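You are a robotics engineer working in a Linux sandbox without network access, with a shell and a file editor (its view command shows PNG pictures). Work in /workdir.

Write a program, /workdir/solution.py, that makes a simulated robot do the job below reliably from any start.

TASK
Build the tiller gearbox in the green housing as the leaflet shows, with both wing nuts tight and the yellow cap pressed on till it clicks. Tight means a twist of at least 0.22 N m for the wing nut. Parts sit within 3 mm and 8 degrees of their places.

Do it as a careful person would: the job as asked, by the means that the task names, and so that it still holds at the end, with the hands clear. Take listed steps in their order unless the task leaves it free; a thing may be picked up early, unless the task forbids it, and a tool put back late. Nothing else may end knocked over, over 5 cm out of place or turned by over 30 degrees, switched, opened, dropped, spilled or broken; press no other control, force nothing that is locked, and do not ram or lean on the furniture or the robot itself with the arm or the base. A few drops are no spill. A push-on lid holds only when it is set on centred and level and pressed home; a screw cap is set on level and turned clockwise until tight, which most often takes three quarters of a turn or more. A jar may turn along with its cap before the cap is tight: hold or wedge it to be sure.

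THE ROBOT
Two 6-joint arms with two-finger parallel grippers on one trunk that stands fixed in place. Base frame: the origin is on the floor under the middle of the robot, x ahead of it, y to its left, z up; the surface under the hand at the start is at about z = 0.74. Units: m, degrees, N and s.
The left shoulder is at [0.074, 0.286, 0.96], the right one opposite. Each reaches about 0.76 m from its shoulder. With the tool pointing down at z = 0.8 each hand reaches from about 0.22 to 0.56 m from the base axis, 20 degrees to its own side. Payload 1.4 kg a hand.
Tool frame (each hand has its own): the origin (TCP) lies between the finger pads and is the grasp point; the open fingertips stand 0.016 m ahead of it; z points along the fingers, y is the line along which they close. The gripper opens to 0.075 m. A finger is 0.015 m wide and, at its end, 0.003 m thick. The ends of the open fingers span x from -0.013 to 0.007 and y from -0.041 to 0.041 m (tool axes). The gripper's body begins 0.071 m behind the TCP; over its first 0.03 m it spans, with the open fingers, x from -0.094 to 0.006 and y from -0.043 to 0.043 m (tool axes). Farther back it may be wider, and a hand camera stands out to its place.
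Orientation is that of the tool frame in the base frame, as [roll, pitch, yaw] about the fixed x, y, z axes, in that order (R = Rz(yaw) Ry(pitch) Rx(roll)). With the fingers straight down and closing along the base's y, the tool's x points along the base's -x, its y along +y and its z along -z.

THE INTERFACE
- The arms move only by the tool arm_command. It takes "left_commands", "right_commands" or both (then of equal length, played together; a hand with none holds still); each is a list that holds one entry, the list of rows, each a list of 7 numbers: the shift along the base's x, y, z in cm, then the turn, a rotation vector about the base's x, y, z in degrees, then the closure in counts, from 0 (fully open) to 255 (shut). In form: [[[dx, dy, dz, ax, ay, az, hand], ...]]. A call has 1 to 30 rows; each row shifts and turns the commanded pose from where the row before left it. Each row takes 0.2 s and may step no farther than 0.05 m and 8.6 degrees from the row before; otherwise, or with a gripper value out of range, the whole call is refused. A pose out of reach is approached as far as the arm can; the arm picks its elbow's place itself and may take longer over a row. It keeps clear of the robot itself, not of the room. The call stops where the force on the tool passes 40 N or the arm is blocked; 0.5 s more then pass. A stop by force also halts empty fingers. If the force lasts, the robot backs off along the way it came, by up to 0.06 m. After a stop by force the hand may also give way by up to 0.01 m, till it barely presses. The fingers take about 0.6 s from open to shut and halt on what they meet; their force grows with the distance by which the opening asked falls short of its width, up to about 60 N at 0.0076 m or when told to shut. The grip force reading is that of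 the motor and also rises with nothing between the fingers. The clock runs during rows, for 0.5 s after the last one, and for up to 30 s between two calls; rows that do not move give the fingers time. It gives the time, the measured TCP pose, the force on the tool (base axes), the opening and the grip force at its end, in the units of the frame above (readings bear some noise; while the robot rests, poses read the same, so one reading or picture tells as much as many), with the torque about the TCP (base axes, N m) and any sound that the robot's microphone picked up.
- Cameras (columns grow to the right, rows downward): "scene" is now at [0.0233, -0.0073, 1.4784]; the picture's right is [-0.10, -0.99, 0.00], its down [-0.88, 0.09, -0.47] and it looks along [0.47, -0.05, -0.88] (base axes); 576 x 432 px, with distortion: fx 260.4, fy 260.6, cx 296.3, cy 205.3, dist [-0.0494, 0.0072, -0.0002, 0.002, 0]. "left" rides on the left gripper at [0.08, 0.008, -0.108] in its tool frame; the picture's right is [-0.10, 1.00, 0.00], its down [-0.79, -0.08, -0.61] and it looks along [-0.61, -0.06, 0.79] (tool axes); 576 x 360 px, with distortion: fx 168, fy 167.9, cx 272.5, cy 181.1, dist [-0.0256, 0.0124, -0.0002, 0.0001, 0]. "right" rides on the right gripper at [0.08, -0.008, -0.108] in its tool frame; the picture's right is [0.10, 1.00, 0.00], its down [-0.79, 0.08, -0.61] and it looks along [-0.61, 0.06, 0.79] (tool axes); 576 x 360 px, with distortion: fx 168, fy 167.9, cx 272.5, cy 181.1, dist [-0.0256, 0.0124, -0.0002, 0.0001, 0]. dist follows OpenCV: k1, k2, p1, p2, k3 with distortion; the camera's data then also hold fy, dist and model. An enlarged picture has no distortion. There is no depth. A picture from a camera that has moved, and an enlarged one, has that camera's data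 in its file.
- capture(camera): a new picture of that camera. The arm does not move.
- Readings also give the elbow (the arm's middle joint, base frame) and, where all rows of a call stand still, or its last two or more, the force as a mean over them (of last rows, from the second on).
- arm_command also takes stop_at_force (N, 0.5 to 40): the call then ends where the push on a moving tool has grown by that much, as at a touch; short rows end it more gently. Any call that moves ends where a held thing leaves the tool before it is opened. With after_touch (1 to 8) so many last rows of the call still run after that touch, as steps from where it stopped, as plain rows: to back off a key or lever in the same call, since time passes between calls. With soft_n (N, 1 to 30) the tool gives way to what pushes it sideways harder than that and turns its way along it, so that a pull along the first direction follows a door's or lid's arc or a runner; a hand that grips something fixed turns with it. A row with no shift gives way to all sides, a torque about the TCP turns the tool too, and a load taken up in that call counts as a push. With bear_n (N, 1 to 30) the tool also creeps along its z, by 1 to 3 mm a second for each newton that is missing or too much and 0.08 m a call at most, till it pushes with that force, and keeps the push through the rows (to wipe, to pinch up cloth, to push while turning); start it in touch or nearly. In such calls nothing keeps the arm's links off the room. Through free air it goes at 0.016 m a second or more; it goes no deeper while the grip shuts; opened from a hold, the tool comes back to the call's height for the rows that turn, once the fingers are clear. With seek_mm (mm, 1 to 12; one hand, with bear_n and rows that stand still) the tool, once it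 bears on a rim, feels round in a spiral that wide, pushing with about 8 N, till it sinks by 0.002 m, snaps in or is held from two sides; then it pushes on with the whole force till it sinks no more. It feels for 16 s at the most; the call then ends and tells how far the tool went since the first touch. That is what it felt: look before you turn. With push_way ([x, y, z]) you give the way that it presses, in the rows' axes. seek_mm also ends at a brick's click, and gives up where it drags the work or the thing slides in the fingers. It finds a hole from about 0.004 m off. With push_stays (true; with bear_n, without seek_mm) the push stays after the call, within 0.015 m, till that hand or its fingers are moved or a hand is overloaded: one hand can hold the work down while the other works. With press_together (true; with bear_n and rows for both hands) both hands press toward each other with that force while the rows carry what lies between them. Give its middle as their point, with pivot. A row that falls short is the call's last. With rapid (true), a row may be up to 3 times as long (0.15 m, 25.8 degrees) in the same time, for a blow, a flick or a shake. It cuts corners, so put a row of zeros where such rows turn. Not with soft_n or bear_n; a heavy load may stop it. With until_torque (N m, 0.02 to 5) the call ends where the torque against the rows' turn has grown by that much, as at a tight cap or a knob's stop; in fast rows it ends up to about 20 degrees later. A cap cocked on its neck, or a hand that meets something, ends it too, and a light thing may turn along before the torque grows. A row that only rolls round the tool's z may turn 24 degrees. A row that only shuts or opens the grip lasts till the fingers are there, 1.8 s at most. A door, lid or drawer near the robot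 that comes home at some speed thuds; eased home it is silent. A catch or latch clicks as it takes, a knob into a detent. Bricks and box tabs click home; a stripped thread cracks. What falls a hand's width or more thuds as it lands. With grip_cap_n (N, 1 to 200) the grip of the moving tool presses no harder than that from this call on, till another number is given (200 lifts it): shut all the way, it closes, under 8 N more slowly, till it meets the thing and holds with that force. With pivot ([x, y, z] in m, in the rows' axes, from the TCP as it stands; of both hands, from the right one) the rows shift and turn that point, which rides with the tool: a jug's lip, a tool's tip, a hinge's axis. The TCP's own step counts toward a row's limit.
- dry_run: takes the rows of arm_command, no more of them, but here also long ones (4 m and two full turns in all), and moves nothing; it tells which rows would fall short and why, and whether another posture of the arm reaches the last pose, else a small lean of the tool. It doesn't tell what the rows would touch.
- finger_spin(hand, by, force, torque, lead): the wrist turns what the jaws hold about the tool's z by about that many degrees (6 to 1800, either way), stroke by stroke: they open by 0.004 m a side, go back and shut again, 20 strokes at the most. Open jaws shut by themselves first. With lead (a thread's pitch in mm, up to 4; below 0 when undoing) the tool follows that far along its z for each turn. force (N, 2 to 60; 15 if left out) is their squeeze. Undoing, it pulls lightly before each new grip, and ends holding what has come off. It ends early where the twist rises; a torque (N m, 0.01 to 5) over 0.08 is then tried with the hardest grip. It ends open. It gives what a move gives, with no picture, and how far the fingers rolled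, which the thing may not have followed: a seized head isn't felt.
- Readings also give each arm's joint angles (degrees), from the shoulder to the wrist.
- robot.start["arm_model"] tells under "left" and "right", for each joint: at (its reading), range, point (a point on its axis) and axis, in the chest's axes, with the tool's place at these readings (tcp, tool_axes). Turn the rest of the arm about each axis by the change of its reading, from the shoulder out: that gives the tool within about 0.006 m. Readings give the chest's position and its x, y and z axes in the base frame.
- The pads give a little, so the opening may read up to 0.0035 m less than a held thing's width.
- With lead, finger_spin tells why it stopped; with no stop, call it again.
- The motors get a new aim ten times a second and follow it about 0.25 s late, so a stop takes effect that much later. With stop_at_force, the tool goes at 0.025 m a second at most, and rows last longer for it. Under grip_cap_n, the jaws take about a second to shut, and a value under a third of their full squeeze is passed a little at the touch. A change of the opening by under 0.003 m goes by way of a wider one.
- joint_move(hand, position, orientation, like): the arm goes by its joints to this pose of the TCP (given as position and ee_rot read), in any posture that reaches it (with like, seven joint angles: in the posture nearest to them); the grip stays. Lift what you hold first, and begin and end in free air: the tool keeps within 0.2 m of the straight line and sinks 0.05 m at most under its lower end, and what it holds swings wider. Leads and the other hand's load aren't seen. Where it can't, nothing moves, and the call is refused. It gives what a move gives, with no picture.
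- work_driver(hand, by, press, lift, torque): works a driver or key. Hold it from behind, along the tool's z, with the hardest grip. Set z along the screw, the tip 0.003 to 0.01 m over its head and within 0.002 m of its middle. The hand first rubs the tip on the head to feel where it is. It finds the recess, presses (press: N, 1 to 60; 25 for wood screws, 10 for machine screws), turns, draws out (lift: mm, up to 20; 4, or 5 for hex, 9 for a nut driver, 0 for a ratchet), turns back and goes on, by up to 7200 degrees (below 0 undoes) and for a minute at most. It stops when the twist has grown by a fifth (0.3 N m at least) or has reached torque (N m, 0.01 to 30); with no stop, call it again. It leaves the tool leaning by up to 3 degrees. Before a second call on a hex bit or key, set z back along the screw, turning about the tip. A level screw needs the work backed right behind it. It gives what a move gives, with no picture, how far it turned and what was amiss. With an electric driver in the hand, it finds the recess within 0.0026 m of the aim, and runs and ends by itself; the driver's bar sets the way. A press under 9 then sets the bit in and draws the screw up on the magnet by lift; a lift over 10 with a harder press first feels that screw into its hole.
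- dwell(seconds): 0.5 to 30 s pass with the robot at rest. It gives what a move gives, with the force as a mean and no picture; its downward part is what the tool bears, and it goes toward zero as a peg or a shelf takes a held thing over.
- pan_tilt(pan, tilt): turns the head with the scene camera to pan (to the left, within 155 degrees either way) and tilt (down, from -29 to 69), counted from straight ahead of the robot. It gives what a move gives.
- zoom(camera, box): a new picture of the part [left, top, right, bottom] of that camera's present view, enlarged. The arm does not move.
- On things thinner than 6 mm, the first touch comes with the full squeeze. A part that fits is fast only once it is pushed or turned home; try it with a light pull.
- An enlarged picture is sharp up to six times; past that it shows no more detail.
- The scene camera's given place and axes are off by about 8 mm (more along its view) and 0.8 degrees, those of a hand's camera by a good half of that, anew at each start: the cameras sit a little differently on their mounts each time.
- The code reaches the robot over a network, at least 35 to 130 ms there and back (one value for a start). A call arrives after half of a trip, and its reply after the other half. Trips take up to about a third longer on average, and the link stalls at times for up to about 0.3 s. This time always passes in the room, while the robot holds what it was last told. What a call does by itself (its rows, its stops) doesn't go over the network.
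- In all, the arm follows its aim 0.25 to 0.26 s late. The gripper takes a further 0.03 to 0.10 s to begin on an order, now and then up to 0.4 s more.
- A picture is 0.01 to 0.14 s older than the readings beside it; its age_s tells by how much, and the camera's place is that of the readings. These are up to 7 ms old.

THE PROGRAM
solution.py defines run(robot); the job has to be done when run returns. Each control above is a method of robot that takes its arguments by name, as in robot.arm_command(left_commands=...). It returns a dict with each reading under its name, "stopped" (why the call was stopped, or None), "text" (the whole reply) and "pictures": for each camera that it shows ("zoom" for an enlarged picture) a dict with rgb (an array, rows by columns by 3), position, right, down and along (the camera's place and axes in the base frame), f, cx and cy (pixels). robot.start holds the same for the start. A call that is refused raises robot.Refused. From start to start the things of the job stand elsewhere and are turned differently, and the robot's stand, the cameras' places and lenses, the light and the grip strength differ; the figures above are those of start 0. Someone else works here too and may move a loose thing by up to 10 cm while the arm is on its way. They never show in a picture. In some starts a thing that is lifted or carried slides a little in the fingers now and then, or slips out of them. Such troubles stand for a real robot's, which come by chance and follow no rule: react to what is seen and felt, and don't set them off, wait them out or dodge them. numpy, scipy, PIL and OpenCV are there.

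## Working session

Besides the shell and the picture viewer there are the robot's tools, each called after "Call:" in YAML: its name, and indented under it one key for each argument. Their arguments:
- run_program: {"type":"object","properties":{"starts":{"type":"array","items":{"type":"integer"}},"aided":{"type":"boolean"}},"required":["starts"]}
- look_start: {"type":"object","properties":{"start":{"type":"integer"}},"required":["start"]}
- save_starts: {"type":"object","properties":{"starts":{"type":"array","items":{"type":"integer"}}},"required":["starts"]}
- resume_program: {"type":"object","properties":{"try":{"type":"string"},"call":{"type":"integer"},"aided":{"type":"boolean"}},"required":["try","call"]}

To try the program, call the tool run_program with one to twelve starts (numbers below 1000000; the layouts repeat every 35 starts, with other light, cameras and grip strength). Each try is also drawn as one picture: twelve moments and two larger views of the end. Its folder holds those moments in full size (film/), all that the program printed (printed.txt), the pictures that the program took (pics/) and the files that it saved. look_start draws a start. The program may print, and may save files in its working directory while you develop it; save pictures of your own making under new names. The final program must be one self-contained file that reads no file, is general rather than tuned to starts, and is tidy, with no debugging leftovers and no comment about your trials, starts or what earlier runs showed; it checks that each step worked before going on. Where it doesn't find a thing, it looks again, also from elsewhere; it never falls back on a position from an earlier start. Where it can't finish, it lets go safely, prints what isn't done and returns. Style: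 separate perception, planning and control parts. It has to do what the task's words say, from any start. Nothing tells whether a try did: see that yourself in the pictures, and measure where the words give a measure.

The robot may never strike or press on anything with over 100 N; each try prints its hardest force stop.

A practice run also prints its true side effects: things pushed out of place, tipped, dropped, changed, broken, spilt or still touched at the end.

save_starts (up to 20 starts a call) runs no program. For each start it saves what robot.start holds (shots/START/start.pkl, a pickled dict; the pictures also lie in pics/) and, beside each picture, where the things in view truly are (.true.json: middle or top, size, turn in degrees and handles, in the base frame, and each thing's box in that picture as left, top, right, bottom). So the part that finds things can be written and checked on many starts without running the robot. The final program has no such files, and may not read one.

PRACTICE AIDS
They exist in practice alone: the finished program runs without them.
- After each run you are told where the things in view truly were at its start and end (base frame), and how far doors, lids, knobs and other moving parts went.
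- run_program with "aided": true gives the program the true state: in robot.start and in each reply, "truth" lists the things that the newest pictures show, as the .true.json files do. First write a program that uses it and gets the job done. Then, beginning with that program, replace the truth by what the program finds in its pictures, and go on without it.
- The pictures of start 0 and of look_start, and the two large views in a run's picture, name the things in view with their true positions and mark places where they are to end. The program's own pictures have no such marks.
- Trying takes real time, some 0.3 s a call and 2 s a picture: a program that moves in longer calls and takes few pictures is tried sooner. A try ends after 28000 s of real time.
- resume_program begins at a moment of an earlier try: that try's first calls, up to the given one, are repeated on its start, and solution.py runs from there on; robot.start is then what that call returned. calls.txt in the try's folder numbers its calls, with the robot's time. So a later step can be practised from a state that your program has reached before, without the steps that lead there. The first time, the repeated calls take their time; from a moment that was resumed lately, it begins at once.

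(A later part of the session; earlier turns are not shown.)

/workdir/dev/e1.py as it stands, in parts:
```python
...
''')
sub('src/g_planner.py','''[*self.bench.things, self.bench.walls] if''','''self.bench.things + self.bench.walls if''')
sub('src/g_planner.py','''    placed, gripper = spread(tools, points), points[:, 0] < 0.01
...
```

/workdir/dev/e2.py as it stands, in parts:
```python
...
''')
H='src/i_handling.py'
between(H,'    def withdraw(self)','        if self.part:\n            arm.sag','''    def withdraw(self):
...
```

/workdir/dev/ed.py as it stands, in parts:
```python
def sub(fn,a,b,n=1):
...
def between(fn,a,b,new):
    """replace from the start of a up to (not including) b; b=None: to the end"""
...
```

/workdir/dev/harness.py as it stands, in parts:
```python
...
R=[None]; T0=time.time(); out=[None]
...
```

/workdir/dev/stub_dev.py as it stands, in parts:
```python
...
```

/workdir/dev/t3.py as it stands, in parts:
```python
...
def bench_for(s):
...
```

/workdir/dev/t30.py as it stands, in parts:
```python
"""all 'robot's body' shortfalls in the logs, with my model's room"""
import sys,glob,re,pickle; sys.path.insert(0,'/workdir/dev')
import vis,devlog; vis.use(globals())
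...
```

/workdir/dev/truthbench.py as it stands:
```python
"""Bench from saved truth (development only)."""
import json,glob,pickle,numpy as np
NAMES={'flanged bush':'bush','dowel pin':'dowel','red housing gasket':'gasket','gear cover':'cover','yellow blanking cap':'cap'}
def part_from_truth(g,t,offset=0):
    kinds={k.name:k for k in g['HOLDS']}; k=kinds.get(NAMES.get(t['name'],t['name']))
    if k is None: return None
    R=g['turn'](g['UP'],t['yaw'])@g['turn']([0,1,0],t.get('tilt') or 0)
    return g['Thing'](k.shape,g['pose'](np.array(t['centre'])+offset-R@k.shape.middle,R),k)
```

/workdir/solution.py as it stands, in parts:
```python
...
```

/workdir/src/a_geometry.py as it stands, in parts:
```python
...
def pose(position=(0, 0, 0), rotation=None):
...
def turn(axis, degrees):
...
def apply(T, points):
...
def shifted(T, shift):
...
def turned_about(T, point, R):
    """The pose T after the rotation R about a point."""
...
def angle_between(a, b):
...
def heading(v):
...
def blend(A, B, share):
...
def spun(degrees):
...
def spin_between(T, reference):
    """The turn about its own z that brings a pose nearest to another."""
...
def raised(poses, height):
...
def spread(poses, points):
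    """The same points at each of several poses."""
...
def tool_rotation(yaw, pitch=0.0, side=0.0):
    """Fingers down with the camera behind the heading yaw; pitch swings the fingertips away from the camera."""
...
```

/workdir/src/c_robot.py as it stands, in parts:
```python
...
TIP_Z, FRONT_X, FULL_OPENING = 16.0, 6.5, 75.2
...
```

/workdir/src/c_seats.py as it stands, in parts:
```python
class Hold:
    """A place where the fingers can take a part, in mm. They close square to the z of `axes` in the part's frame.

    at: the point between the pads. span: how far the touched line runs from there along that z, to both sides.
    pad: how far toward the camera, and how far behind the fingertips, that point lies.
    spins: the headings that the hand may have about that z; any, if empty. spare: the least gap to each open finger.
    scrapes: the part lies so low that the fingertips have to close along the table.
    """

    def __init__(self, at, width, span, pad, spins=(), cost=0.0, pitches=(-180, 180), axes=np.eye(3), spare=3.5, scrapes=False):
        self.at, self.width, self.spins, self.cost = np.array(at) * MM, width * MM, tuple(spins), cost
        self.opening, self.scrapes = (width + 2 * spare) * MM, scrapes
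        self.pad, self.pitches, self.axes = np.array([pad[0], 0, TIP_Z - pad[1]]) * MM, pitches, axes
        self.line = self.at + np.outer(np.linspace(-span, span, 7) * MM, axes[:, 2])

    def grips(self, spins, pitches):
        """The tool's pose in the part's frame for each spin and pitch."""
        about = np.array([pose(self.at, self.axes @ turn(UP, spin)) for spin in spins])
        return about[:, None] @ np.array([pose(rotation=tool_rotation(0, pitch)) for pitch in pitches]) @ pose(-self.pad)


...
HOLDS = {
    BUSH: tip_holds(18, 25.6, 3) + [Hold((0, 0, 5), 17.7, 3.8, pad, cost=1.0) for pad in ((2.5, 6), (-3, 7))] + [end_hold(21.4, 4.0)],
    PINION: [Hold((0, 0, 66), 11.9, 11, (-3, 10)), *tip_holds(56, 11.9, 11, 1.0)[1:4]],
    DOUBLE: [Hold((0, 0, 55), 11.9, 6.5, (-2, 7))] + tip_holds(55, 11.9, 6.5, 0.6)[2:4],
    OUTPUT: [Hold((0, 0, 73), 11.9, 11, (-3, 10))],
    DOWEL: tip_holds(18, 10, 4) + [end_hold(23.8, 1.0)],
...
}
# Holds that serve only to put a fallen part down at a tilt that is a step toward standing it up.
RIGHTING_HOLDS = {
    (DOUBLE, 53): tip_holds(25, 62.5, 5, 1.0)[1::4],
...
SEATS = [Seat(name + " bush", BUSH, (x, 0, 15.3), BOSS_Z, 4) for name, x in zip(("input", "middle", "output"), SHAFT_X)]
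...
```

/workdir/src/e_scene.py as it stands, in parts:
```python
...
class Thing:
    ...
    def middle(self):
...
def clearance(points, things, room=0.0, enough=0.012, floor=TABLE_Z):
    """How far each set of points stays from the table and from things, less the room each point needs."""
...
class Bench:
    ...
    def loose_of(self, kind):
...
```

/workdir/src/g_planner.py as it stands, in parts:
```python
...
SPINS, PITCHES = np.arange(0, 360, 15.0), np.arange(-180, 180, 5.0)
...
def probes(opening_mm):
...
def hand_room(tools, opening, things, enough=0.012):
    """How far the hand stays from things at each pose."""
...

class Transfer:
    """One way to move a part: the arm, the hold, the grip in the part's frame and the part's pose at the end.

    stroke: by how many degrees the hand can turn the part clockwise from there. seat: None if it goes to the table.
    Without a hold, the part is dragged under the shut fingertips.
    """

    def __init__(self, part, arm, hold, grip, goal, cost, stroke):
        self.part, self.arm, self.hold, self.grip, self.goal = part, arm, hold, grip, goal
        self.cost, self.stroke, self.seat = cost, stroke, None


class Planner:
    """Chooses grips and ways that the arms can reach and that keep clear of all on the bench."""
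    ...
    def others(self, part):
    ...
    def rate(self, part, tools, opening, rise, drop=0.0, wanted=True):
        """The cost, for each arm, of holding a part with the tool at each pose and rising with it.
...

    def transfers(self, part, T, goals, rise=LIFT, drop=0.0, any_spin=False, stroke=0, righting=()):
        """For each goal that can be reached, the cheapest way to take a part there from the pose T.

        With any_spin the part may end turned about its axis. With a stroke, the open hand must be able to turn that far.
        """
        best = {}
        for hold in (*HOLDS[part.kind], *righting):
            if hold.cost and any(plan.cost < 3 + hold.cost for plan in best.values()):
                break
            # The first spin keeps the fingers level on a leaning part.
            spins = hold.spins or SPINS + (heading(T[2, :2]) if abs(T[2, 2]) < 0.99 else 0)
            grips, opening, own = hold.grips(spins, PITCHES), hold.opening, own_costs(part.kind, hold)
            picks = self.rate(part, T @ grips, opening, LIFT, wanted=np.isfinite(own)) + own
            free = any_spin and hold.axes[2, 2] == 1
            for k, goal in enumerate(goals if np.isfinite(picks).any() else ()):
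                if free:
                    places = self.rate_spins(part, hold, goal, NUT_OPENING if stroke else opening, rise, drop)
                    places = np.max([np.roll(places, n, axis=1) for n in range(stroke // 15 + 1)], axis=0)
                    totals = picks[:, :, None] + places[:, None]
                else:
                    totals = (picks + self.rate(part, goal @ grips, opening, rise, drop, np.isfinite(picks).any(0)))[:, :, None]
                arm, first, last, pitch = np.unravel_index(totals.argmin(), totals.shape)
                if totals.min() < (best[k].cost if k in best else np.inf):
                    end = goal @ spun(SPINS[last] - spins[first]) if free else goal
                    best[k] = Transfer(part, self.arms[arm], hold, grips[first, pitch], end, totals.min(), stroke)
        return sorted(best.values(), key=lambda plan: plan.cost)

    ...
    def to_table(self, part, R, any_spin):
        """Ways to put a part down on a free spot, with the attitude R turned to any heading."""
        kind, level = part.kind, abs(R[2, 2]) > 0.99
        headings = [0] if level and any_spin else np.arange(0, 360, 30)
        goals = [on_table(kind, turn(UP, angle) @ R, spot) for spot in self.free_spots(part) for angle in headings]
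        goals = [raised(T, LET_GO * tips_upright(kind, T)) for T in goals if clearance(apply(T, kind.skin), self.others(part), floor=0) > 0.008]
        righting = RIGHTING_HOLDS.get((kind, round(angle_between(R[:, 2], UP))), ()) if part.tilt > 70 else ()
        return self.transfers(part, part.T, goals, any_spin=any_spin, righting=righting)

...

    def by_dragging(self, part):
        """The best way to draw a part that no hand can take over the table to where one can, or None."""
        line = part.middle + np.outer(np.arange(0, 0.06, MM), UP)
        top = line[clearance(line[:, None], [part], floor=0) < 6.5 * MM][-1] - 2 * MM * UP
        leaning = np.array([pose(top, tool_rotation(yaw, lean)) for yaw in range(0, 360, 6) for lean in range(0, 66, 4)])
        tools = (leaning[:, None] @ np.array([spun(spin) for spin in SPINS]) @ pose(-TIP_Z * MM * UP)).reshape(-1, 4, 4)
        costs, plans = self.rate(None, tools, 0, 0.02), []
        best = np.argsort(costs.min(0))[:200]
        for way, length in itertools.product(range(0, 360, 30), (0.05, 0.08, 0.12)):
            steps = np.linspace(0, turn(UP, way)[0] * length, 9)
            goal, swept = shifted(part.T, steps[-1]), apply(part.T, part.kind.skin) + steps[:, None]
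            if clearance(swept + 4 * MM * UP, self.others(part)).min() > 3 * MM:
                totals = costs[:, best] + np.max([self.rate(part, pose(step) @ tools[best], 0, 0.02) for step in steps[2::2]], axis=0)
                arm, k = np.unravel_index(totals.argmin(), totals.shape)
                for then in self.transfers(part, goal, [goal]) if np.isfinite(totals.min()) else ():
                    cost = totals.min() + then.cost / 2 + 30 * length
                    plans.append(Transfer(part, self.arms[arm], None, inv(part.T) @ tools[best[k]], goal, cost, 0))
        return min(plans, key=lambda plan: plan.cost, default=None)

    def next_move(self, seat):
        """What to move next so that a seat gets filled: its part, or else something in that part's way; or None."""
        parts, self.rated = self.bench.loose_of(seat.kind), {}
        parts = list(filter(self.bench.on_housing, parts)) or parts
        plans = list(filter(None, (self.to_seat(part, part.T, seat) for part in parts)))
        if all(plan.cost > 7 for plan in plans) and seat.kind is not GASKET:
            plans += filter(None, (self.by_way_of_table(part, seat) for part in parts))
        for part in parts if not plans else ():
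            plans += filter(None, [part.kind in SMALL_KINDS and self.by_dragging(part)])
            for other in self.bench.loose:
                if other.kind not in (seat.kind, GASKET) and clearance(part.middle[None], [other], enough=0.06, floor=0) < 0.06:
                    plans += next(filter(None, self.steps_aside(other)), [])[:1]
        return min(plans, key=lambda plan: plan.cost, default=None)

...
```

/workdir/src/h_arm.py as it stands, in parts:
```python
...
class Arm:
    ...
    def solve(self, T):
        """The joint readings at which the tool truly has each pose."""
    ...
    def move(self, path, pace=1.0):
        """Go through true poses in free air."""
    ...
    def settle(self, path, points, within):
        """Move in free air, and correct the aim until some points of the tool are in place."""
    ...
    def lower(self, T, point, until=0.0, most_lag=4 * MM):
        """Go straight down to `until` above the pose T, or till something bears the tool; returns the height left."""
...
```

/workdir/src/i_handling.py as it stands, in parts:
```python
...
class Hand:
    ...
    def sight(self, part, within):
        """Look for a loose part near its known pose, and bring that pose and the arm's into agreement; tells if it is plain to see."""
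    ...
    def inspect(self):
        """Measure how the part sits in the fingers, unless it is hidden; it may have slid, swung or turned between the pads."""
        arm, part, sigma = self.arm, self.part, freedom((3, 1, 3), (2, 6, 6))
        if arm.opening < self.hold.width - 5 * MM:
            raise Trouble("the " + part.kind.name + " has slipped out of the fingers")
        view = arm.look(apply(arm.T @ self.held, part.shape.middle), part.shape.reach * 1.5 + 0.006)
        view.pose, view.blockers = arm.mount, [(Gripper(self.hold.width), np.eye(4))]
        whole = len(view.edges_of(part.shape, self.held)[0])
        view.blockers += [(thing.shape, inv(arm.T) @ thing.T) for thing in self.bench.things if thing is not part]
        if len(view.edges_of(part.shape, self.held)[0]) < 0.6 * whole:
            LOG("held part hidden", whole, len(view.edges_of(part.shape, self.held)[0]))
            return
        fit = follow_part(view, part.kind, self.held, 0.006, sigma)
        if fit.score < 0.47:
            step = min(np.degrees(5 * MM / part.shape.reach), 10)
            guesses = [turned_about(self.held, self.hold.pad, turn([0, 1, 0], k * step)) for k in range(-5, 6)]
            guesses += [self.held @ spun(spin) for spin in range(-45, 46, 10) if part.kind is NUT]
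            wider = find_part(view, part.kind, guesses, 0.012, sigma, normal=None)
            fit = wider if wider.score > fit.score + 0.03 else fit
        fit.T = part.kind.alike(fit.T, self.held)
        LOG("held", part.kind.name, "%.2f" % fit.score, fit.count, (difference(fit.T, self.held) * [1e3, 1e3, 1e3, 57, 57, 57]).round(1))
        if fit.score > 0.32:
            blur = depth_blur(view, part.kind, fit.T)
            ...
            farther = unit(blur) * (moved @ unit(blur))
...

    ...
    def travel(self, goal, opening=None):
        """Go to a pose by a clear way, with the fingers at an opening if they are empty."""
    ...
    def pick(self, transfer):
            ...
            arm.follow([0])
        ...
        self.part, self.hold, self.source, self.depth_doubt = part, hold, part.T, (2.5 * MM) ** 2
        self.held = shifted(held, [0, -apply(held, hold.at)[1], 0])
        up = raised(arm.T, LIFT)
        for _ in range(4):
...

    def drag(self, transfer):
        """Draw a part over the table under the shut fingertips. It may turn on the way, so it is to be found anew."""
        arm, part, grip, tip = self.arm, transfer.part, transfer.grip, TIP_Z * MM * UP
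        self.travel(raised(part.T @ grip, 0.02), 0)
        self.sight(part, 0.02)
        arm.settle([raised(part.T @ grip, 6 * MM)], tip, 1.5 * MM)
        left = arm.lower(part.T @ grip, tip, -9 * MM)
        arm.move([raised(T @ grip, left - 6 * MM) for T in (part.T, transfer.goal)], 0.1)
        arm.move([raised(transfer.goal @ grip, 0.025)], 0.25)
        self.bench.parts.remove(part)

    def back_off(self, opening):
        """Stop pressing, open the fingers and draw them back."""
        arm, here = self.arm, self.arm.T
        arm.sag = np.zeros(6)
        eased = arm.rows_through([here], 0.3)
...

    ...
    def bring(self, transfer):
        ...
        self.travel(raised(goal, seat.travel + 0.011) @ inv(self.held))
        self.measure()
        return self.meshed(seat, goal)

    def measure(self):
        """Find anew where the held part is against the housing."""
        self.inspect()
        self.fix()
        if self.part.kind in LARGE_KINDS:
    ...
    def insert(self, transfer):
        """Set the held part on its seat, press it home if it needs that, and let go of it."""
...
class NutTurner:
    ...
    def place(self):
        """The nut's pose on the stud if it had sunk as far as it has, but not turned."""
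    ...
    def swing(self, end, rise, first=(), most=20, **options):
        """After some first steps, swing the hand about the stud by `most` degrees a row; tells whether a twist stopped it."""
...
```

```bash
cd /workdir; cat src/c_robot.py | head -61; cat > /tmp/e.py <<'EOF'
import sys; sys.path.insert(0,'/workdir/dev')
from ed import *
between('g_planner.py','    def by_dragging(self, part):','    def next_move(self, seat):','''    def by_dragging(self, part):
        """The best way to slide a part that no hand can take over the table to where one can, or None.

        The shut fingertips bear on the flat cap. Other parts would tip under them, so they are shoved at their foot.
        """
        skin, opening = apply(part.T, part.kind.skin), drag_opening(part)
        line = part.middle + np.outer(np.arange(0, 0.06, MM), UP)
        top = line[clearance(line[:, None], [part], floor=0) < 6.5 * MM][-1] - 2 * MM * UP
        tip = np.r_[top[:2], skin[:, 2].min() + 6 * MM] if opening else top
        leaning = np.array([pose(tip, tool_rotation(yaw, lean)) for yaw in range(0, 360, 6) for lean in range(0, 66, 4)])
        tools = (leaning[:, None] @ np.array([spun(spin) for spin in SPINS]) @ pose(-TIP_Z * MM * UP)).reshape(-1, 4, 4)
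        tools, plans = tools[np.argsort(self.rate(part if opening else None, tools, opening, 0.02).min(0))[:200]], []
        points = spread(tools, probes(round(opening / MM))[0])
        righting = [hold for (kind, _), holds in RIGHTING_HOLDS.items() if kind is part.kind and part.tilt > 70 for hold in holds]
        for way, length in itertools.product((turn(UP, angle)[0] for angle in range(0, 360, 15)), (0.05, 0.08, 0.12)):
            steps, goal = np.linspace(0, way * length, 9), shifted(part.T, way * length)
            if clearance(skin + steps[:, None] + 4 * MM * UP, self.others(part)).min() > 3 * MM:
                overhang = np.where(points[..., 2] < skin[:, 2].max(), (points - tip) @ way / MM - 7.5, 0).max(-1)
                starts = pose(way * (((skin - tip) @ way).min() - 0.013)) @ tools if opening else tools
                totals = self.rate(None, starts, opening, 0.02) + overhang * (opening > 0)
                totals += np.max([self.rate(part, pose(step) @ starts, opening, 0.02) for step in steps[2::2]], axis=0)
                arm, k = np.unravel_index(totals.argmin(), totals.shape)
                for then in self.transfers(part, goal, [goal], righting=righting) if np.isfinite(totals.min()) else ():
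                    cost = totals.min() + then.cost / 2 + 30 * length
                    plans.append(Transfer(part, self.arms[arm], None, inv(part.T) @ starts[k], goal, cost, 0))
        return min(plans, key=lambda plan: plan.cost, default=None)

''')
sub('g_planner.py','''class Transfer:''','''def drag_opening(part):
    """How far the fingers are open to drag a part: a gap between them keeps a shoved one from sliding off."""
    return 0 if part.kind is CAP else 8 * MM


class Transfer:''')
sub('g_planner.py','the part is dragged under the shut fingertips.','the part is dragged by the fingertips.')
between('i_handling.py','    def drag(self, transfer):','    def back_off(self, opening):','''    def drag(self, transfer):
        """Slide a part over the table under or before the fingertips. It may turn on the way, so it is to be found anew."""
        arm, part, tip, opening = self.arm, transfer.part, TIP_Z * MM * UP, drag_opening(transfer.part)
        ends, planned = np.array([part.T, transfer.goal]) @ transfer.grip, part.middle
        self.travel(raised(ends[0], 0.025), opening)
        self.sight(part, 0.02)
        start, end = pose(part.middle - planned) @ ends
        if np.linalg.norm(part.middle - planned) < 0.014:
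            arm.settle([raised(start, z) for z in (0.02, 6 * MM)], tip, 1.5 * MM)
            level = arm.lower(start, tip, -9 * MM) + (2 if opening else -6) * MM
            arm.move([raised(start, level), raised(end, level)], 0.1)
            arm.move([raised(blend(end, start, 0.05), z) for z in (level, 0.03)], 0.25)
            self.bench.parts.remove(part)

''')
sub('i_handling.py','''            guesses += [self.held @ spun(spin) for spin in range(-45, 46, 10) if part.kind is NUT]
''','''            guesses += [self.held @ spun(k * step) for k in range(-6, 7) if part.kind in (NUT, COVER)]
''')
sub('i_handling.py','''                self.measure()
            left = arm.lower(''','''                self.measure()
            if seat.spins and abs(spin_between(arm.T @ self.held, target)) > 4:
                # A lug has slid down beside its stud, so the part has to come all the way up before it is turned back.
                arm.place([raised(arm.T, seat.travel - level + 3 * MM)])
                level, taps = seat.travel, 0
                continue
            left = arm.lower(''')
EOF
python3 /tmp/e.py; cat dev/ed.py; time python3 dev/t3.py 20 21
```

```text
# The gripper in the tool's frame, in mm. Sections are given as z, the least x, and the finger's thickness.
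TIP_Z, FRONT_X, FULL_OPENING = 16.0, 6.5, 75.2
FINGER = np.array([(TIP_Z, -5.0, 3.0), (-9, -28.5, 7.3), (-38, -58, 20.0), (-50, -94, 24.0), (-62, -94, 24.0)])
FINGER_OUTLINE = np.array([[(6.3, 3.62, 11.5), (6.3, 6.98, -8)], [(6.3, 8.24, -13), (6.3, 13.17, -25)],
                           [(3, 0.1, 16), (-4, 0.1, 16)], [(-8, 0.1, 12.58), (-18, 0.1, 1.58)],
                           [(6.45, 0.6, 15.5), (6.72, 2.6, 15.5)]])
HAND_BOXES = (((-94, -43, -95), (6.5, 43, -62)), ((-75, -31, -200), (-13, 31, -95)),
              ((68, -24, -137), (106, 24, -99)), ((-13, -14, -128), (68, 14, -116)))


class Gripper:
    """The fingers at one opening, with the hand behind them."""

    middle, reach = np.zeros(3), 0.13

    def __init__(self, opening):
        self.inner = opening / MM / 2
        self.corners = [np.vstack([self.section(z, side) for z in ends]) * MM
                        for side in (1, -1) for ends in zip(FINGER[:, 0], FINGER[1:, 0])]
        self.corners.append(np.array(list(itertools.product(*zip(*HAND_BOXES[0])))) * MM)
        self.pieces = [ConvexHull(corners).equations for corners in self.corners]

    def section(self, z, side):
        """The four corners of a finger at one depth: front inner, front outer, back outer, back inner."""
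        back, thickness = (np.interp(-z, -FINGER[:, 0], FINGER[:, k]) for k in (1, 2))
        inner, outer = side * self.inner, side * (self.inner + thickness)
        return np.array([(FRONT_X, inner, z), (FRONT_X, outer, z), (back, outer, z), (back, inner, z)])

    def hides(self, points, eye, skin=-0.5 * MM):
        hidden = np.zeros(len(points), bool)
        for planes in self.pieces:
            start, slope = points @ planes[:, :3].T + planes[:, 3] + skin, (eye - points) @ planes[:, :3].T
            t = -start / np.where(np.abs(slope) < 1e-12, 1e-12, slope)
            hidden |= np.where(slope < 0, t, 0).max(1).clip(0) < np.where(slope >= 0, t, 1).min(1)
        return hidden

    def edges(self, eye):
        """The outline of the open fingers' ends as the hand camera sees it."""
        lines = [(line + [0, self.inner, 0]) * [1, side, 1] for side in (1, -1) for line in FINGER_OUTLINE]
        points = [np.linspace(a, b, 2 + int(np.linalg.norm(b - a) / 0.5)) for a, b in lines]
        return np.vstack(points) * MM, np.vstack([np.tile(unit(p[-1] - p[0]), (len(p), 1)) for p in points])

    def probes(self):
        """Points all over the surface, and the room that each one needs for the gaps between them."""
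        rings = []
        for side in (1, -1):
            for z in (TIP_Z, 13, 10, 6, 2, -3, -8, -14, -21, -29, -38, -50, -62):
                rings.append(ring(self.section(z, side), 3.5 + (TIP_Z - z) * 0.12))
        for (low, high), (levels, step) in zip(HAND_BOXES, ((4, 10), (5, 16), (3, 16), (2, 16))):
            for z in np.linspace(low[2], high[2], levels):
                rings.append(ring([(low[0], low[1], z), (high[0], low[1], z), (high[0], high[1], z), (low[0], high[1], z)], step))
        points = np.vstack(rings)
        return points * MM, np.clip((TIP_Z - points[:, 2]) * 0.07, 0, 7) * MM


def ring(corners, step):
    corners = np.asarray(corners, float)
    return np.vstack([np.linspace(a, b, 1 + int(np.linalg.norm(b - a) / step), endpoint=False)
                      for a, b in zip(corners, np.roll(corners, -1, 0))])
def sub(fn,a,b,n=1):
    fn='/workdir/'+fn; s=open(fn).read(); assert a in s,(fn,a); open(fn,'w').write(s.replace(a,b,n))
def between(fn,a,b,new):
    """replace from the start of a up to (not including) b; b=None: to the end"""
    fn='/workdir/'+fn; s=open(fn).read(); i=s.index(a); j=len(s) if b is None else s.index(b,i+1); open(fn,'w').write(s[:i]+new+s[j:])
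20 [0.52 0.03] 24s bus:l1.0/5/5 bus:r2.9/25/25 bus:r8.1/45/45 inp:l1.1/10/10 dou:r8.6/50/50 out:r2.3/25/25 dow:l3.2/30/30 dow:r1.3/10/10 gas:l1.4/10/10 cov:l3.0/30/30 win:l11.9/40/40->[ 0.38 -0.  ]t0(2s) win:l2.9/10/10s195h16 win:r16.9/32/32DRAG->[ 0.65 -0.08]t0(7s) win:r12.2/40/40s120h37 cap:r4.6/30/30
21 [ 0.52 -0.02] 28s bus:l1.9/20/20 bus:r2.0/20/20 bus:r1.3/10/10 inp:l2.0/20/20 dou:r2.3/25/25 out:r3.4/30/30 dow:r3.5/30/30 dow:r0.7/0/0 gas:l2.3/15/15 cov:l3.7/30/30 win:l9.0/20/20s120h16 win:r3.4/10/10s195h16 cap:r17.9/52/52DRAG->[ 0.67 -0.48]t0(3s) cap:r6.7/40/40Traceback (most recent call last):
  File "/tmp/e.py", line 3, in <module>
    between('g_planner.py','    def by_dragging(self, part):','    def next_move(self, seat):','''    def by_dragging(self, part):
    ~~~~~~~^^^^^^^^^^^^^^^^^^^^^^^^^^^^^^^^^^^^^^^^^^^^^^^^^^^^^^^^^^^^^^^^^^^^^^^^^^^^^^^^^^^^^^^^^^^^^^^^^^^^^^^^^^^^^^^^^^^^^^^
            """The best way to slide a part that no hand can take over the table to where one can, or None.
            ^^^^^^^^^^^^^^^^^^^^^^^^^^^^^^^^^^^^^^^^^^^^^^^^^^^^^^^^^^^^^^^^^^^^^^^^^^^^^^^^^^^^^^^^^^^^^^^
    ...<24 lines>...
    
    
    ''')
    ^^^^
  File "/workdir/dev/ed.py", line 5, in between
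    fn='/workdir/'+fn; s=open(fn).read(); i=s.index(a); j=len(s) if b is None else s.index(b,i+1); open(fn,'w').write(s[:i]+new+s[j:])
                         ~~~~^^^^
FileNotFoundError: [Errno 2] No such file or directory: '/workdir/g_planner.py'

real	0m52.190s
user	1m1.047s
sys	0m0.919s
```

```bash
cd /workdir; sed -i "s/('g_planner/('src\/g_planner/; s/('i_handling/('src\/i_handling/" /tmp/e.py; python3 /tmp/e.py; (time python3 dev/t3.py 20 21) 2>&1 | cut -c180- & cat dev/devlog.py | head -60; grep -m1 housing runs/059_start68/out.txt; wait
```

```text
"""Logging proxy for development runs."""
import pickle, os, time, cv2, numpy as np
class Logged:
    def __init__(s, robot):
        s._r=robot; s.Refused=robot.Refused; s.start=robot.start; s.n=0
        os.makedirs('my',exist_ok=True); s.f=open('log.pkl','wb'); s._save('start',{},robot.start)
    def _save(s,name,kw,r,dt=0):
        q=dict(r); q['pictures']={}
        for c,p in r.get('pictures',{}).items():
            fn=f'my/{s.n:04d}_{kw.get("camera",c)}.png'
            cv2.imwrite(fn,np.ascontiguousarray(p['rgb'][:,:,::-1]),[cv2.IMWRITE_PNG_COMPRESSION,1])
            q['pictures'][c]={**{k:v for k,v in p.items() if k!='rgb'},'file':fn}
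        pickle.dump((s.n,name,kw,q,dt),s.f); s.f.flush()
    def __getattr__(s,name):
        fn=getattr(s._r,name)
        def call(**kw):
            t=time.time(); r=fn(**kw); s.n+=1; s._save(name,kw,r,time.time()-t); return r
        return call
def load(run):
    out=[]
    with open(os.path.join(run,'log.pkl'),'rb') as f:
        while True:
            try: out.append(pickle.load(f))
            except EOFError: break
    return out
def pic(run,entry):
    p=dict(next(iter(entry[3]['pictures'].values())))
    p['rgb']=cv2.imread(os.path.join(run,p['file']))[:,:,::-1].copy(); return p
  13   16s housing [ 0.369 -0.065  0.74 ] -90.1 leaflet 0.83 [0.04  0.311 0.134] 3
/40->[ 0.38 -0.  ]t0(1s) win:l2.9/10/10s195h16 NONE-right wing nut cap:r4.6/30/30
0/20s120h16 win:r3.4/10/10s195h16 cap:r17.9/52/52DRAG->[ 0.67 -0.48]t0(7s) cap:r6.7/40/40
```

```bash
cd /workdir; cat > dev/t32.py <<'EOF'
from t3 import *
b,arms=bench_for(20); pl=Planner(b,arms)
nut=min(b.loose_of(NUT),key=lambda p:abs(p.middle[1]))
for seat in SEATS[:11]:
    p=[p for p in b.loose if p.kind is seat.kind and p is not nut][0]; p.T,p.seat=b.housing.T@seat.T,seat
part=nut; print(part.middle,heading(part.T[:3,0]))
for z,opening in ((6,8),(8,8),(10,8),(6,0),(8,0),(14,0)):
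    opening*=MM
    tip=np.r_[part.middle[:2],TABLE_Z+z*MM]
    leaning = np.array([pose(tip, tool_rotation(yaw, lean)) for yaw in range(0, 360, 6) for lean in range(0, 66, 4)])
    tools = (leaning[:, None] @ np.array([spun(spin) for spin in SPINS]) @ pose(-TIP_Z * MM * UP)).reshape(-1, 4, 4)
    c=pl.rate(part,tools,opening,0.02)
    print(z,opening,np.isfinite(c).sum(1))
    for a in (0,1):
      for k in np.argsort(c[a])[:4]:
        T=tools[k]
        if np.isfinite(c[a,k]): print('  ',a,'%.1f'%c[a,k],'lean %.0f'%angle_between(T[:3,2],-UP),'x',T[:3,0].round(2),'y',T[:3,1].round(2),np.degrees(arms[a].solve(T)).round(0),'room %.1f'%(hand_room(T,opening,pl.others(part))/MM))
EOF
python3 dev/t32.py
```

```text
[0.646 0.005 0.749] -46.0
6 0.008 [ 2 14]
   0 13.4 lean 44 x [ 0.2   0.77 -0.6 ] y [0.94 0.02 0.35] [ 22.  78.  38.  30.  61. -65.] room -0.6
   0 16.6 lean 48 x [ 0.3   0.71 -0.64] y [ 0.93 -0.05  0.37] [ 20.  78.  38.  29.  54. -70.] room -1.2
   1 4.3 lean 32 x [-0.12  0.92  0.37] y [ 0.93 -0.03  0.37] [ 20.  80.  37.  34.  76. 111.] room 1.5
   1 4.3 lean 36 x [-0.49  0.86  0.15] y [0.75 0.33 0.57] [20. 78. 41. 27. 77. 87.] room 1.3
   1 4.7 lean 36 x [-0.37  0.88  0.29] y [0.84 0.19 0.51] [19. 79. 40. 29. 74. 96.] room 1.0
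   1 4.9 lean 36 x [-0.24  0.88  0.42] y [0.91 0.05 0.42] [ 19.  81.  37.  31.  70. 105.] room 1.0
8 0.008 [ 6 20]
   0 6.3 lean 48 x [ 0.3   0.71 -0.64] y [ 0.93 -0.05  0.37] [ 20.  78.  38.  29.  54. -70.] room 0.8
   0 8.0 lean 44 x [ 0.2   0.77 -0.6 ] y [0.94 0.02 0.35] [ 22.  78.  38.  30.  61. -65.] room 0.3
   0 11.1 lean 48 x [ 0.22  0.73 -0.64] y [0.93 0.05 0.37] [ 21.  74.  48.  20.  58. -63.] room -0.3
   0 11.2 lean 44 x [-0.57 -0.74  0.35] y [-0.74  0.29 -0.6 ] [16. 84. 34. 27. 61. 85.] room 0.1
   1 3.7 lean 36 x [-0.49  0.86  0.15] y [0.75 0.33 0.57] [20. 78. 41. 27. 77. 87.] room 3.3
   1 3.7 lean 32 x [-0.12  0.92  0.37] y [ 0.93 -0.03  0.37] [ 20.  80.  37.  34.  76. 111.] room 3.5
   1 3.9 lean 36 x [-0.37  0.88  0.29] y [0.84 0.19 0.51] [19. 79. 40. 29. 74. 96.] room 3.0
   1 4.0 lean 40 x [-0.39  0.86  0.32] y [0.82 0.16 0.56] [19. 76. 49. 19. 72. 97.] room 1.0
10 0.008 [12 28]
   0 4.9 lean 48 x [ 0.22  0.73 -0.64] y [0.93 0.05 0.37] [ 21.  74.  48.  20.  58. -63.] room 1.4
   0 5.4 lean 44 x [ 0.2   0.77 -0.6 ] y [0.94 0.02 0.35] [ 22.  77.  38.  30.  61. -65.] room 1.7
   0 5.4 lean 48 x [ 0.3   0.71 -0.64] y [ 0.93 -0.05  0.37] [ 20.  78.  38.  29.  54. -70.] room 2.8
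   0 7.5 lean 44 x [-0.57 -0.74  0.35] y [-0.74  0.29 -0.6 ] [16. 84. 35. 27. 61. 85.] room 1.0
   1 3.5 lean 40 x [-0.39  0.86  0.32] y [0.82 0.16 0.56] [19. 76. 49. 19. 72. 97.] room 2.2
   1 3.6 lean 32 x [-0.12  0.92  0.37] y [ 0.93 -0.03  0.37] [ 20.  79.  37.  34.  76. 111.] room 4.7
   1 3.6 lean 36 x [-0.49  0.86  0.15] y [0.75 0.33 0.57] [20. 78. 41. 27. 77. 87.] room 3.9
   1 3.7 lean 36 x [-0.37  0.88  0.29] y [0.84 0.19 0.51] [19. 79. 40. 29. 74. 96.] room 4.2
6 0.0 [ 2 14]
   0 13.4 lean 44 x [ 0.2   0.77 -0.6 ] y [0.94 0.02 0.35] [ 22.  78.  38.  30.  61. -65.] room -0.6
   0 16.6 lean 48 x [ 0.3   0.71 -0.64] y [ 0.93 -0.05  0.37] [ 20.  78.  38.  29.  54. -70.] room -1.2
   1 3.8 lean 32 x [-0.12  0.92  0.37] y [ 0.93 -0.03  0.37] [ 20.  80.  37.  34.  76. 111.] room 3.0
   1 3.9 lean 36 x [-0.37  0.88  0.29] y [0.84 0.19 0.51] [19. 79. 40. 29. 74. 96.] room 3.0
   1 3.9 lean 36 x [-0.49  0.86  0.15] y [0.75 0.33 0.57] [20. 78. 41. 27. 77. 87.] room 2.2
   1 4.3 lean 36 x [-0.24  0.88  0.42] y [0.91 0.05 0.42] [ 19.  81.  37.  31.  70. 105.] room 2.7
8 0.0 [ 7 22]
   0 6.3 lean 48 x [ 0.3   0.71 -0.64] y [ 0.93 -0.05  0.37] [ 20.  78.  38.  29.  54. -70.] room 0.8
   0 8.0 lean 44 x [ 0.2   0.77 -0.6 ] y [0.94 0.02 0.35] [ 22.  78.  38.  30.  61. -65.] room 0.3
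   0 11.0 lean 40 x [-0.34 -0.82  0.45] y [-0.88  0.12 -0.45] [16. 83. 35. 31. 64. 99.] room 0.0
   0 11.1 lean 48 x [ 0.22  0.73 -0.64] y [0.93 0.05 0.37] [ 21.  74.  48.  20.  58. -63.] room -0.3
   1 3.6 lean 32 x [-0.12  0.92  0.37] y [ 0.93 -0.03  0.37] [ 20.  80.  37.  34.  76. 111.] room 4.2
   1 3.7 lean 36 x [-0.49  0.86  0.15] y [0.75 0.33 0.57] [20. 78. 41. 27. 77. 87.] room 3.3
   1 3.7 lean 36 x [-0.37  0.88  0.29] y [0.84 0.19 0.51] [19. 79. 40. 29. 74. 96.] room 4.0
   1 4.0 lean 36 x [-0.24  0.88  0.42] y [0.91 0.05 0.42] [ 19.  81.  37.  31.  70. 105.] room 4.7
14 0.0 [25 40]
   0 4.3 lean 36 x [-0.08 -0.86  0.51] y [-0.95 -0.08 -0.29] [ 17.  81.  36.  35.  66. 113.] room 3.3
   0 4.4 lean 48 x [ 0.22  0.73 -0.64] y [0.93 0.05 0.37] [ 21.  73.  48.  21.  58. -63.] room 2.9
   0 4.5 lean 32 x [-0.12 -0.92  0.37] y [-0.93 -0.03 -0.37] [ 19.  77.  41.  34.  75. 110.] room 0.7
   0 4.5 lean 36 x [-0.37 -0.88  0.29] y [-0.84  0.19 -0.51] [18. 77. 43. 28. 73. 95.] room 0.8
   1 3.2 lean 40 x [-0.25  0.85  0.45] y [0.89 0.02 0.45] [ 18.  77.  47.  22.  68. 106.] room 6.0
   1 3.2 lean 40 x [-0.39  0.86  0.32] y [0.82 0.16 0.56] [19. 75. 49. 19. 72. 97.] room 3.2
   1 3.3 lean 40 x [-0.5   0.85  0.17] y [0.72 0.3  0.62] [20. 74. 51. 17. 76. 88.] room 2.4
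   1 3.5 lean 32 x [-0.12  0.92  0.37] y [ 0.93 -0.03  0.37] [ 20.  79.  37.  35.  76. 111.] room 6.5
```

```bash
cd /workdir; cp keep/src_058/g_planner.py src/; cat > /tmp/e.py <<'EOF'
import sys; sys.path.insert(0,'/workdir/dev')
from ed import *
old=open('/workdir/keep/src_058/i_handling.py').read()
between('src/i_handling.py','    def drag(self, transfer):','    def back_off(self, opening):',old[old.index('    def drag(self, transfer):'):old.index('    def back_off(self, opening):')])
sub('src/c_seats.py','''    scrapes: the part lies so low that the fingertips have to close along the table.
''','''    scrapes: the part lies so low that the fingertips have to close along the table.
    side: by how much the hand leans toward one finger; only for a thin plate, which turns flat between the pads.
''')
sub('src/c_seats.py','spare=3.5, scrapes=False):','spare=3.5, scrapes=False, side=0):')
sub('src/c_seats.py','self.opening, self.scrapes = (width + 2 * spare) * MM, scrapes','self.opening, self.scrapes, self.side = (width + 2 * spare) * MM, scrapes, side')
sub('src/c_seats.py','tool_rotation(0, pitch))','tool_rotation(0, pitch, self.side))')
sub('src/c_seats.py','''# Holds that serve only to put a fallen part down at a tilt that is a step toward standing it up.
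RIGHTING_HOLDS = {''','''# Holds that serve only to put a part down on the table at some tilt: a fallen one as a step toward standing it up,
# or a nut by one wing where level fingers cannot get at it.
TABLE_HOLDS = {
    (NUT, 0): [Hold((15 * s, 0, 14.5), 3.5, 3, (1, 5), np.array([0, 15, -15, 30, -30, 45, -45]) + 90 - 90 * s, 8.0, spare=8, side=side)
               for s in (1, -1) for side in (16, -16, 24, -24, 32, -32)],''')
sub('src/g_planner.py','''        righting = RIGHTING_HOLDS.get((kind, round(angle_between(R[:, 2], UP))), ()) if part.tilt > 70 else ()
        return self.transfers(part, part.T, goals, any_spin=any_spin, righting=righting)''','''        more_holds = TABLE_HOLDS.get((kind, round(angle_between(R[:, 2], UP))), ()) if level == (part.tilt < 70) else ()
        return self.transfers(part, part.T, goals, any_spin=any_spin, more_holds=more_holds)''')
sub('src/g_planner.py','stroke=0, righting=()):','stroke=0, more_holds=()):')
sub('src/g_planner.py','(*HOLDS[part.kind], *righting)','(*HOLDS[part.kind], *more_holds)')
sub('src/i_handling.py','''        self.held = shifted(held, [0, -apply(held, hold.at)[1], 0])
''','''        if hold.side:
            held = turned_about(held, apply(held, hold.at), swing(held[:3, 1] * held[1, 1], [0, 1, 0]))
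        self.held = shifted(held, [0, -apply(held, hold.at)[1], 0])
''')
EOF
python3 /tmp/e.py; grep -n "RIGHTING\|righting" src/*.py dev/*.py | head; cat > dev/t32.py <<'EOF'
from t3 import *
b,arms=bench_for(20); pl=Planner(b,arms)
nut=min(b.loose_of(NUT),key=lambda p:abs(p.middle[1]))
for seat in SEATS[:11]:
    p=[p for p in b.loose if p.kind is seat.kind and p is not nut][0]; p.T,p.seat=b.housing.T@seat.T,seat
T0=nut.T
for spin in (0,30,60,90,120,150):
    nut.T=T0@spun(spin); t1=time.time()
    t=pl.next_move(SEATS[11])
    if not t: print(spin,None); continue
    T=nut.T@t.grip
    print(spin,'wings %.0f'%heading(nut.T[:3,0]),t.arm.side,'%.1f'%t.cost,t.hold and (t.hold.at,t.hold.side),'x',T[:3,0].round(2),'y',T[:3,1].round(2),np.degrees(t.arm.solve(T)).round(0),'hub in tool',(inv(t.grip)[:3,3]/MM).round(0),t.goal[:3,3],'%.0fs'%(time.time()-t1), t.hold and 'own room %.1f'%(hand_room(T,t.hold.opening,[nut])/MM))
EOF
python3 dev/t32.py
```

```text
0 wings -46 right 25.0 (array([0.015, 0.   , 0.015]), 32) x [-0.24  0.97  0.09] y [0.83 0.16 0.53] [ 23.  77.  40.  31.  90. 100.] hub in tool [ 13. -15.  20.] [ 0.38 -0.    0.74] 5s own room -1.4
30 wings -16 right 18.8 None x [-0.39  0.91  0.14] y [0.81 0.27 0.51] [22. 79. 36. 34. 82. 93.] hub in tool [-2. -7. 27.] [ 0.646 -0.075  0.74 ] 7s None
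60 wings 14 right 16.8 None x [-0.39  0.91  0.14] y [0.81 0.27 0.51] [22. 79. 36. 34. 82. 93.] hub in tool [-2. -7. 27.] [ 0.646 -0.075  0.74 ] 7s None
90 wings 44 left 27.6 (array([0.015, 0.   , 0.015]), -24) x [-0.02 -0.97  0.26] y [-0.92 -0.09 -0.39] [ 21.  79.  34.  39.  85. 114.] hub in tool [ 7. 17. 22.] [0.34 0.06 0.74] 8s own room -1.3
120 wings 74 right 25.2 (array([-0.015,  0.   ,  0.015]), 32) x [-0.48  0.87  0.09] y [0.76 0.37 0.53] [20. 77. 39. 33. 81. 85.] hub in tool [10.  1. 30.] [ 0.38 -0.    0.74] 6s own room 2.4
150 wings 104 right 25.6 (array([-0.015,  0.   ,  0.015]), 32) x [-0.24  0.96  0.17] y [0.85 0.12 0.52] [ 21.  73.  49.  25.  85. 101.] hub in tool [13. -9. 25.] [ 0.38 -0.    0.74] 7s own room 1.8
```

```bash
cd /workdir; sed -i 's/Hold((15 \* s, 0, 14.5), 3.5, 3, (1, 5),/Hold((15.5 * s, 0, 15), 3.5, 3, (2.5, 5.5),/' src/c_seats.py; python3 dev/t32.py; echo '{"troubles": 4, "minutes": 13, "skip":[0,1,2,3,4,5,6,7,8]}' > dev/opt.json; cp dev/stub_dev.py solution.py
```

```text
0 wings -46 right 26.4 (array([0.015, 0.   , 0.015]), 32) x [-0.24  0.96  0.17] y [0.85 0.12 0.52] [ 21.  77.  42.  28.  85. 101.] hub in tool [ 13. -16.  21.] [ 0.38 -0.    0.74] 5s own room -0.5
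30 wings -16 right 18.8 None x [-0.39  0.91  0.14] y [0.81 0.27 0.51] [22. 79. 36. 34. 82. 93.] hub in tool [-2. -7. 27.] [ 0.646 -0.075  0.74 ] 7s None
60 wings 14 right 16.8 None x [-0.39  0.91  0.14] y [0.81 0.27 0.51] [22. 79. 36. 34. 82. 93.] hub in tool [-2. -7. 27.] [ 0.646 -0.075  0.74 ] 7s None
90 wings 44 left 26.6 (array([0.015, 0.   , 0.015]), -32) x [-0.27 -0.93  0.26] y [-0.85  0.1  -0.51] [ 19.  77.  44.  26.  79. 100.] hub in tool [12. 16. 22.] [0.34 0.06 0.74] 8s own room -1.4
120 wings 74 right 26.6 (array([-0.015,  0.   ,  0.015]), 32) x [-0.23  0.91  0.34] y [0.87 0.03 0.5 ] [ 19.  72.  56.  17.  76. 105.] hub in tool [10. -3. 30.] [ 0.42 -0.42  0.74] 8s own room 1.1
150 wings 104 right 25.8 (array([-0.015,  0.   ,  0.015]), 32) x [-0.24  0.96  0.17] y [0.85 0.12 0.52] [ 21.  73.  49.  25.  85. 101.] hub in tool [15. -9. 25.] [ 0.38 -0.    0.74] 6s own room 1.9
```

Call:
run_program:
  starts: [90,91]

```text
start 90: the program ran to its end; ended at 639 s after 382 calls; force stops 0; side effects: none; picture: runs/060_start90/film.png
truly, at the start (base frame, m): flanged bush middle [0.519, -0.317, 0.76], turned -64.0 degrees; flanged bush middle [0.717, -0.398, 0.751], turned -39.0 degrees; flanged bush middle [0.404, -0.057, 0.751], turned -55.0 degrees; input pinion middle [0.369, -0.004, 0.78], turned -128.0 degrees; double gear middle [0.734, -0.299, 0.772], turned 95.0 degrees; output gear middle [0.523, -0.44, 0.784], turned 53.0 degrees; dowel pin middle [0.437, -0.103, 0.752], turned -34.0 degrees; dowel pin middle [0.471, -0.353, 0.761], turned 76.0 degrees; red housing gasket middle [0.4, 0.33, 0.758], turned -90.0 degrees; gear cover middle [0.626, 0.401, 0.761], turned 21.0 degrees; wing nut middle [0.678, 0.228, 0.749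], turned -160.0 degrees; wing nut middle [0.646, 0.005, 0.749], turned -46.0 degrees; yellow blanking cap middle [0.33, -0.237, 0.745], turned -65.0 degrees
truly, at the end (base frame, m): flanged bush middle [0.519, -0.317, 0.76], turned -64.0 degrees; flanged bush middle [0.717, -0.398, 0.751], turned -39.0 degrees; flanged bush middle [0.404, -0.057, 0.751], turned -55.0 degrees; input pinion middle [0.369, -0.004, 0.78], turned -128.0 degrees; double gear middle [0.734, -0.299, 0.772], turned 95.0 degrees; output gear middle [0.523, -0.44, 0.784], turned 53.0 degrees; dowel pin middle [0.437, -0.103, 0.752], turned -34.0 degrees; dowel pin middle [0.471, -0.353, 0.761], turned 76.0 degrees; red housing gasket middle [0.4, 0.33, 0.758], turned -90.0 degrees; gear cover middle [0.521, 0.03, 0.805], turned -90.0 degrees; wing nut middle [0.52, 0.126, 0.816], turned -132.0 degrees; wing nut middle [0.52, -0.066, 0.816], turned 19.0 degrees; yellow blanking cap middle [0.521, 0.038, 0.824], turned -125.0 degrees
At the cover: the cover is not where it was seen.
The gearbox is built.

start 91: the program ran to its end; ended at 650 s after 397 calls; force stops 0; side effects: none; picture: runs/060_start91/film.png
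truly, at the start (base frame, m): flanged bush middle [0.318, 0.078, 0.751], turned -77.0 degrees; flanged bush middle [0.578, -0.237, 0.76], turned 15.0 degrees; flanged bush middle [0.454, -0.425, 0.76], turned 102.0 degrees; input pinion middle [0.388, 0.04, 0.78], turned 91.0 degrees; double gear middle [0.371, -0.357, 0.781], turned 131.0 degrees; output gear middle [0.603, -0.086, 0.784], turned -77.0 degrees; dowel pin middle [0.351, -0.12, 0.752], turned 118.0 degrees; dowel pin middle [0.483, -0.274, 0.761], turned -126.0 degrees; red housing gasket middle [0.4, 0.28, 0.758], turned -90.0 degrees; gear cover middle [0.603, 0.371, 0.761], turned 42.0 degrees; wing nut middle [0.394, -0.098, 0.749], turned 120.0 degrees; wing nut middle [0.377, -0.007, 0.749], turned -155.0 degrees; yellow blanking cap middle [0.777, -0.417, 0.745], turned 131.0 degrees
truly, at the end (base frame, m): flanged bush middle [0.318, 0.078, 0.751], turned -77.0 degrees; flanged bush middle [0.578, -0.237, 0.76], turned 15.0 degrees; flanged bush middle [0.454, -0.425, 0.76], turned 102.0 degrees; input pinion middle [0.388, 0.04, 0.78], turned 91.0 degrees; double gear middle [0.371, -0.357, 0.781], turned 131.0 degrees; output gear middle [0.603, -0.086, 0.784], turned -77.0 degrees; dowel pin middle [0.351, -0.12, 0.752], turned 118.0 degrees; dowel pin middle [0.483, -0.274, 0.761], turned -126.0 degrees; red housing gasket middle [0.4, 0.28, 0.758], turned -90.0 degrees; gear cover middle [0.52, -0.019, 0.805], turned -90.0 degrees; wing nut middle [0.52, 0.076, 0.816], turned -102.0 degrees; wing nut middle [0.52, -0.116, 0.816], turned -86.0 degrees; yellow blanking cap middle [0.765, -0.424, 0.745], turned 131.0 degrees
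^^^^^^^^^^^^^^
  File "/workdir/src/j_job.py", line 97, in search
    self.take_stock(all_over)
    ~~~~~~~~~~~~~~~^^^^^^^^^^
  File "/workdir/src/j_job.py", line 40, in take_stock
    LOG("stock", *["%s %.2f %s t%.0f;" % (p.kind.name, p.score, p.middle, p.tilt) for p in bench.loose])
    ~~~^^^^^^^^^^^^^^^^^^^^^^^^^^^^^^^^^^^^^^^^^^^^^^^^^^^^^^^^^^^^^^^^^^^^^^^^^^^^^^^^^^^^^^^^^^^^^^^^^
  File "solution.py", line 17, in LOG
    if time.time()-t0>OPT.get('minutes',35)*60: raise Abort('too long')
                                                ^^^^^^^^^^^^^^^^^^^^^^^
<run_path>.Abort: too long
```

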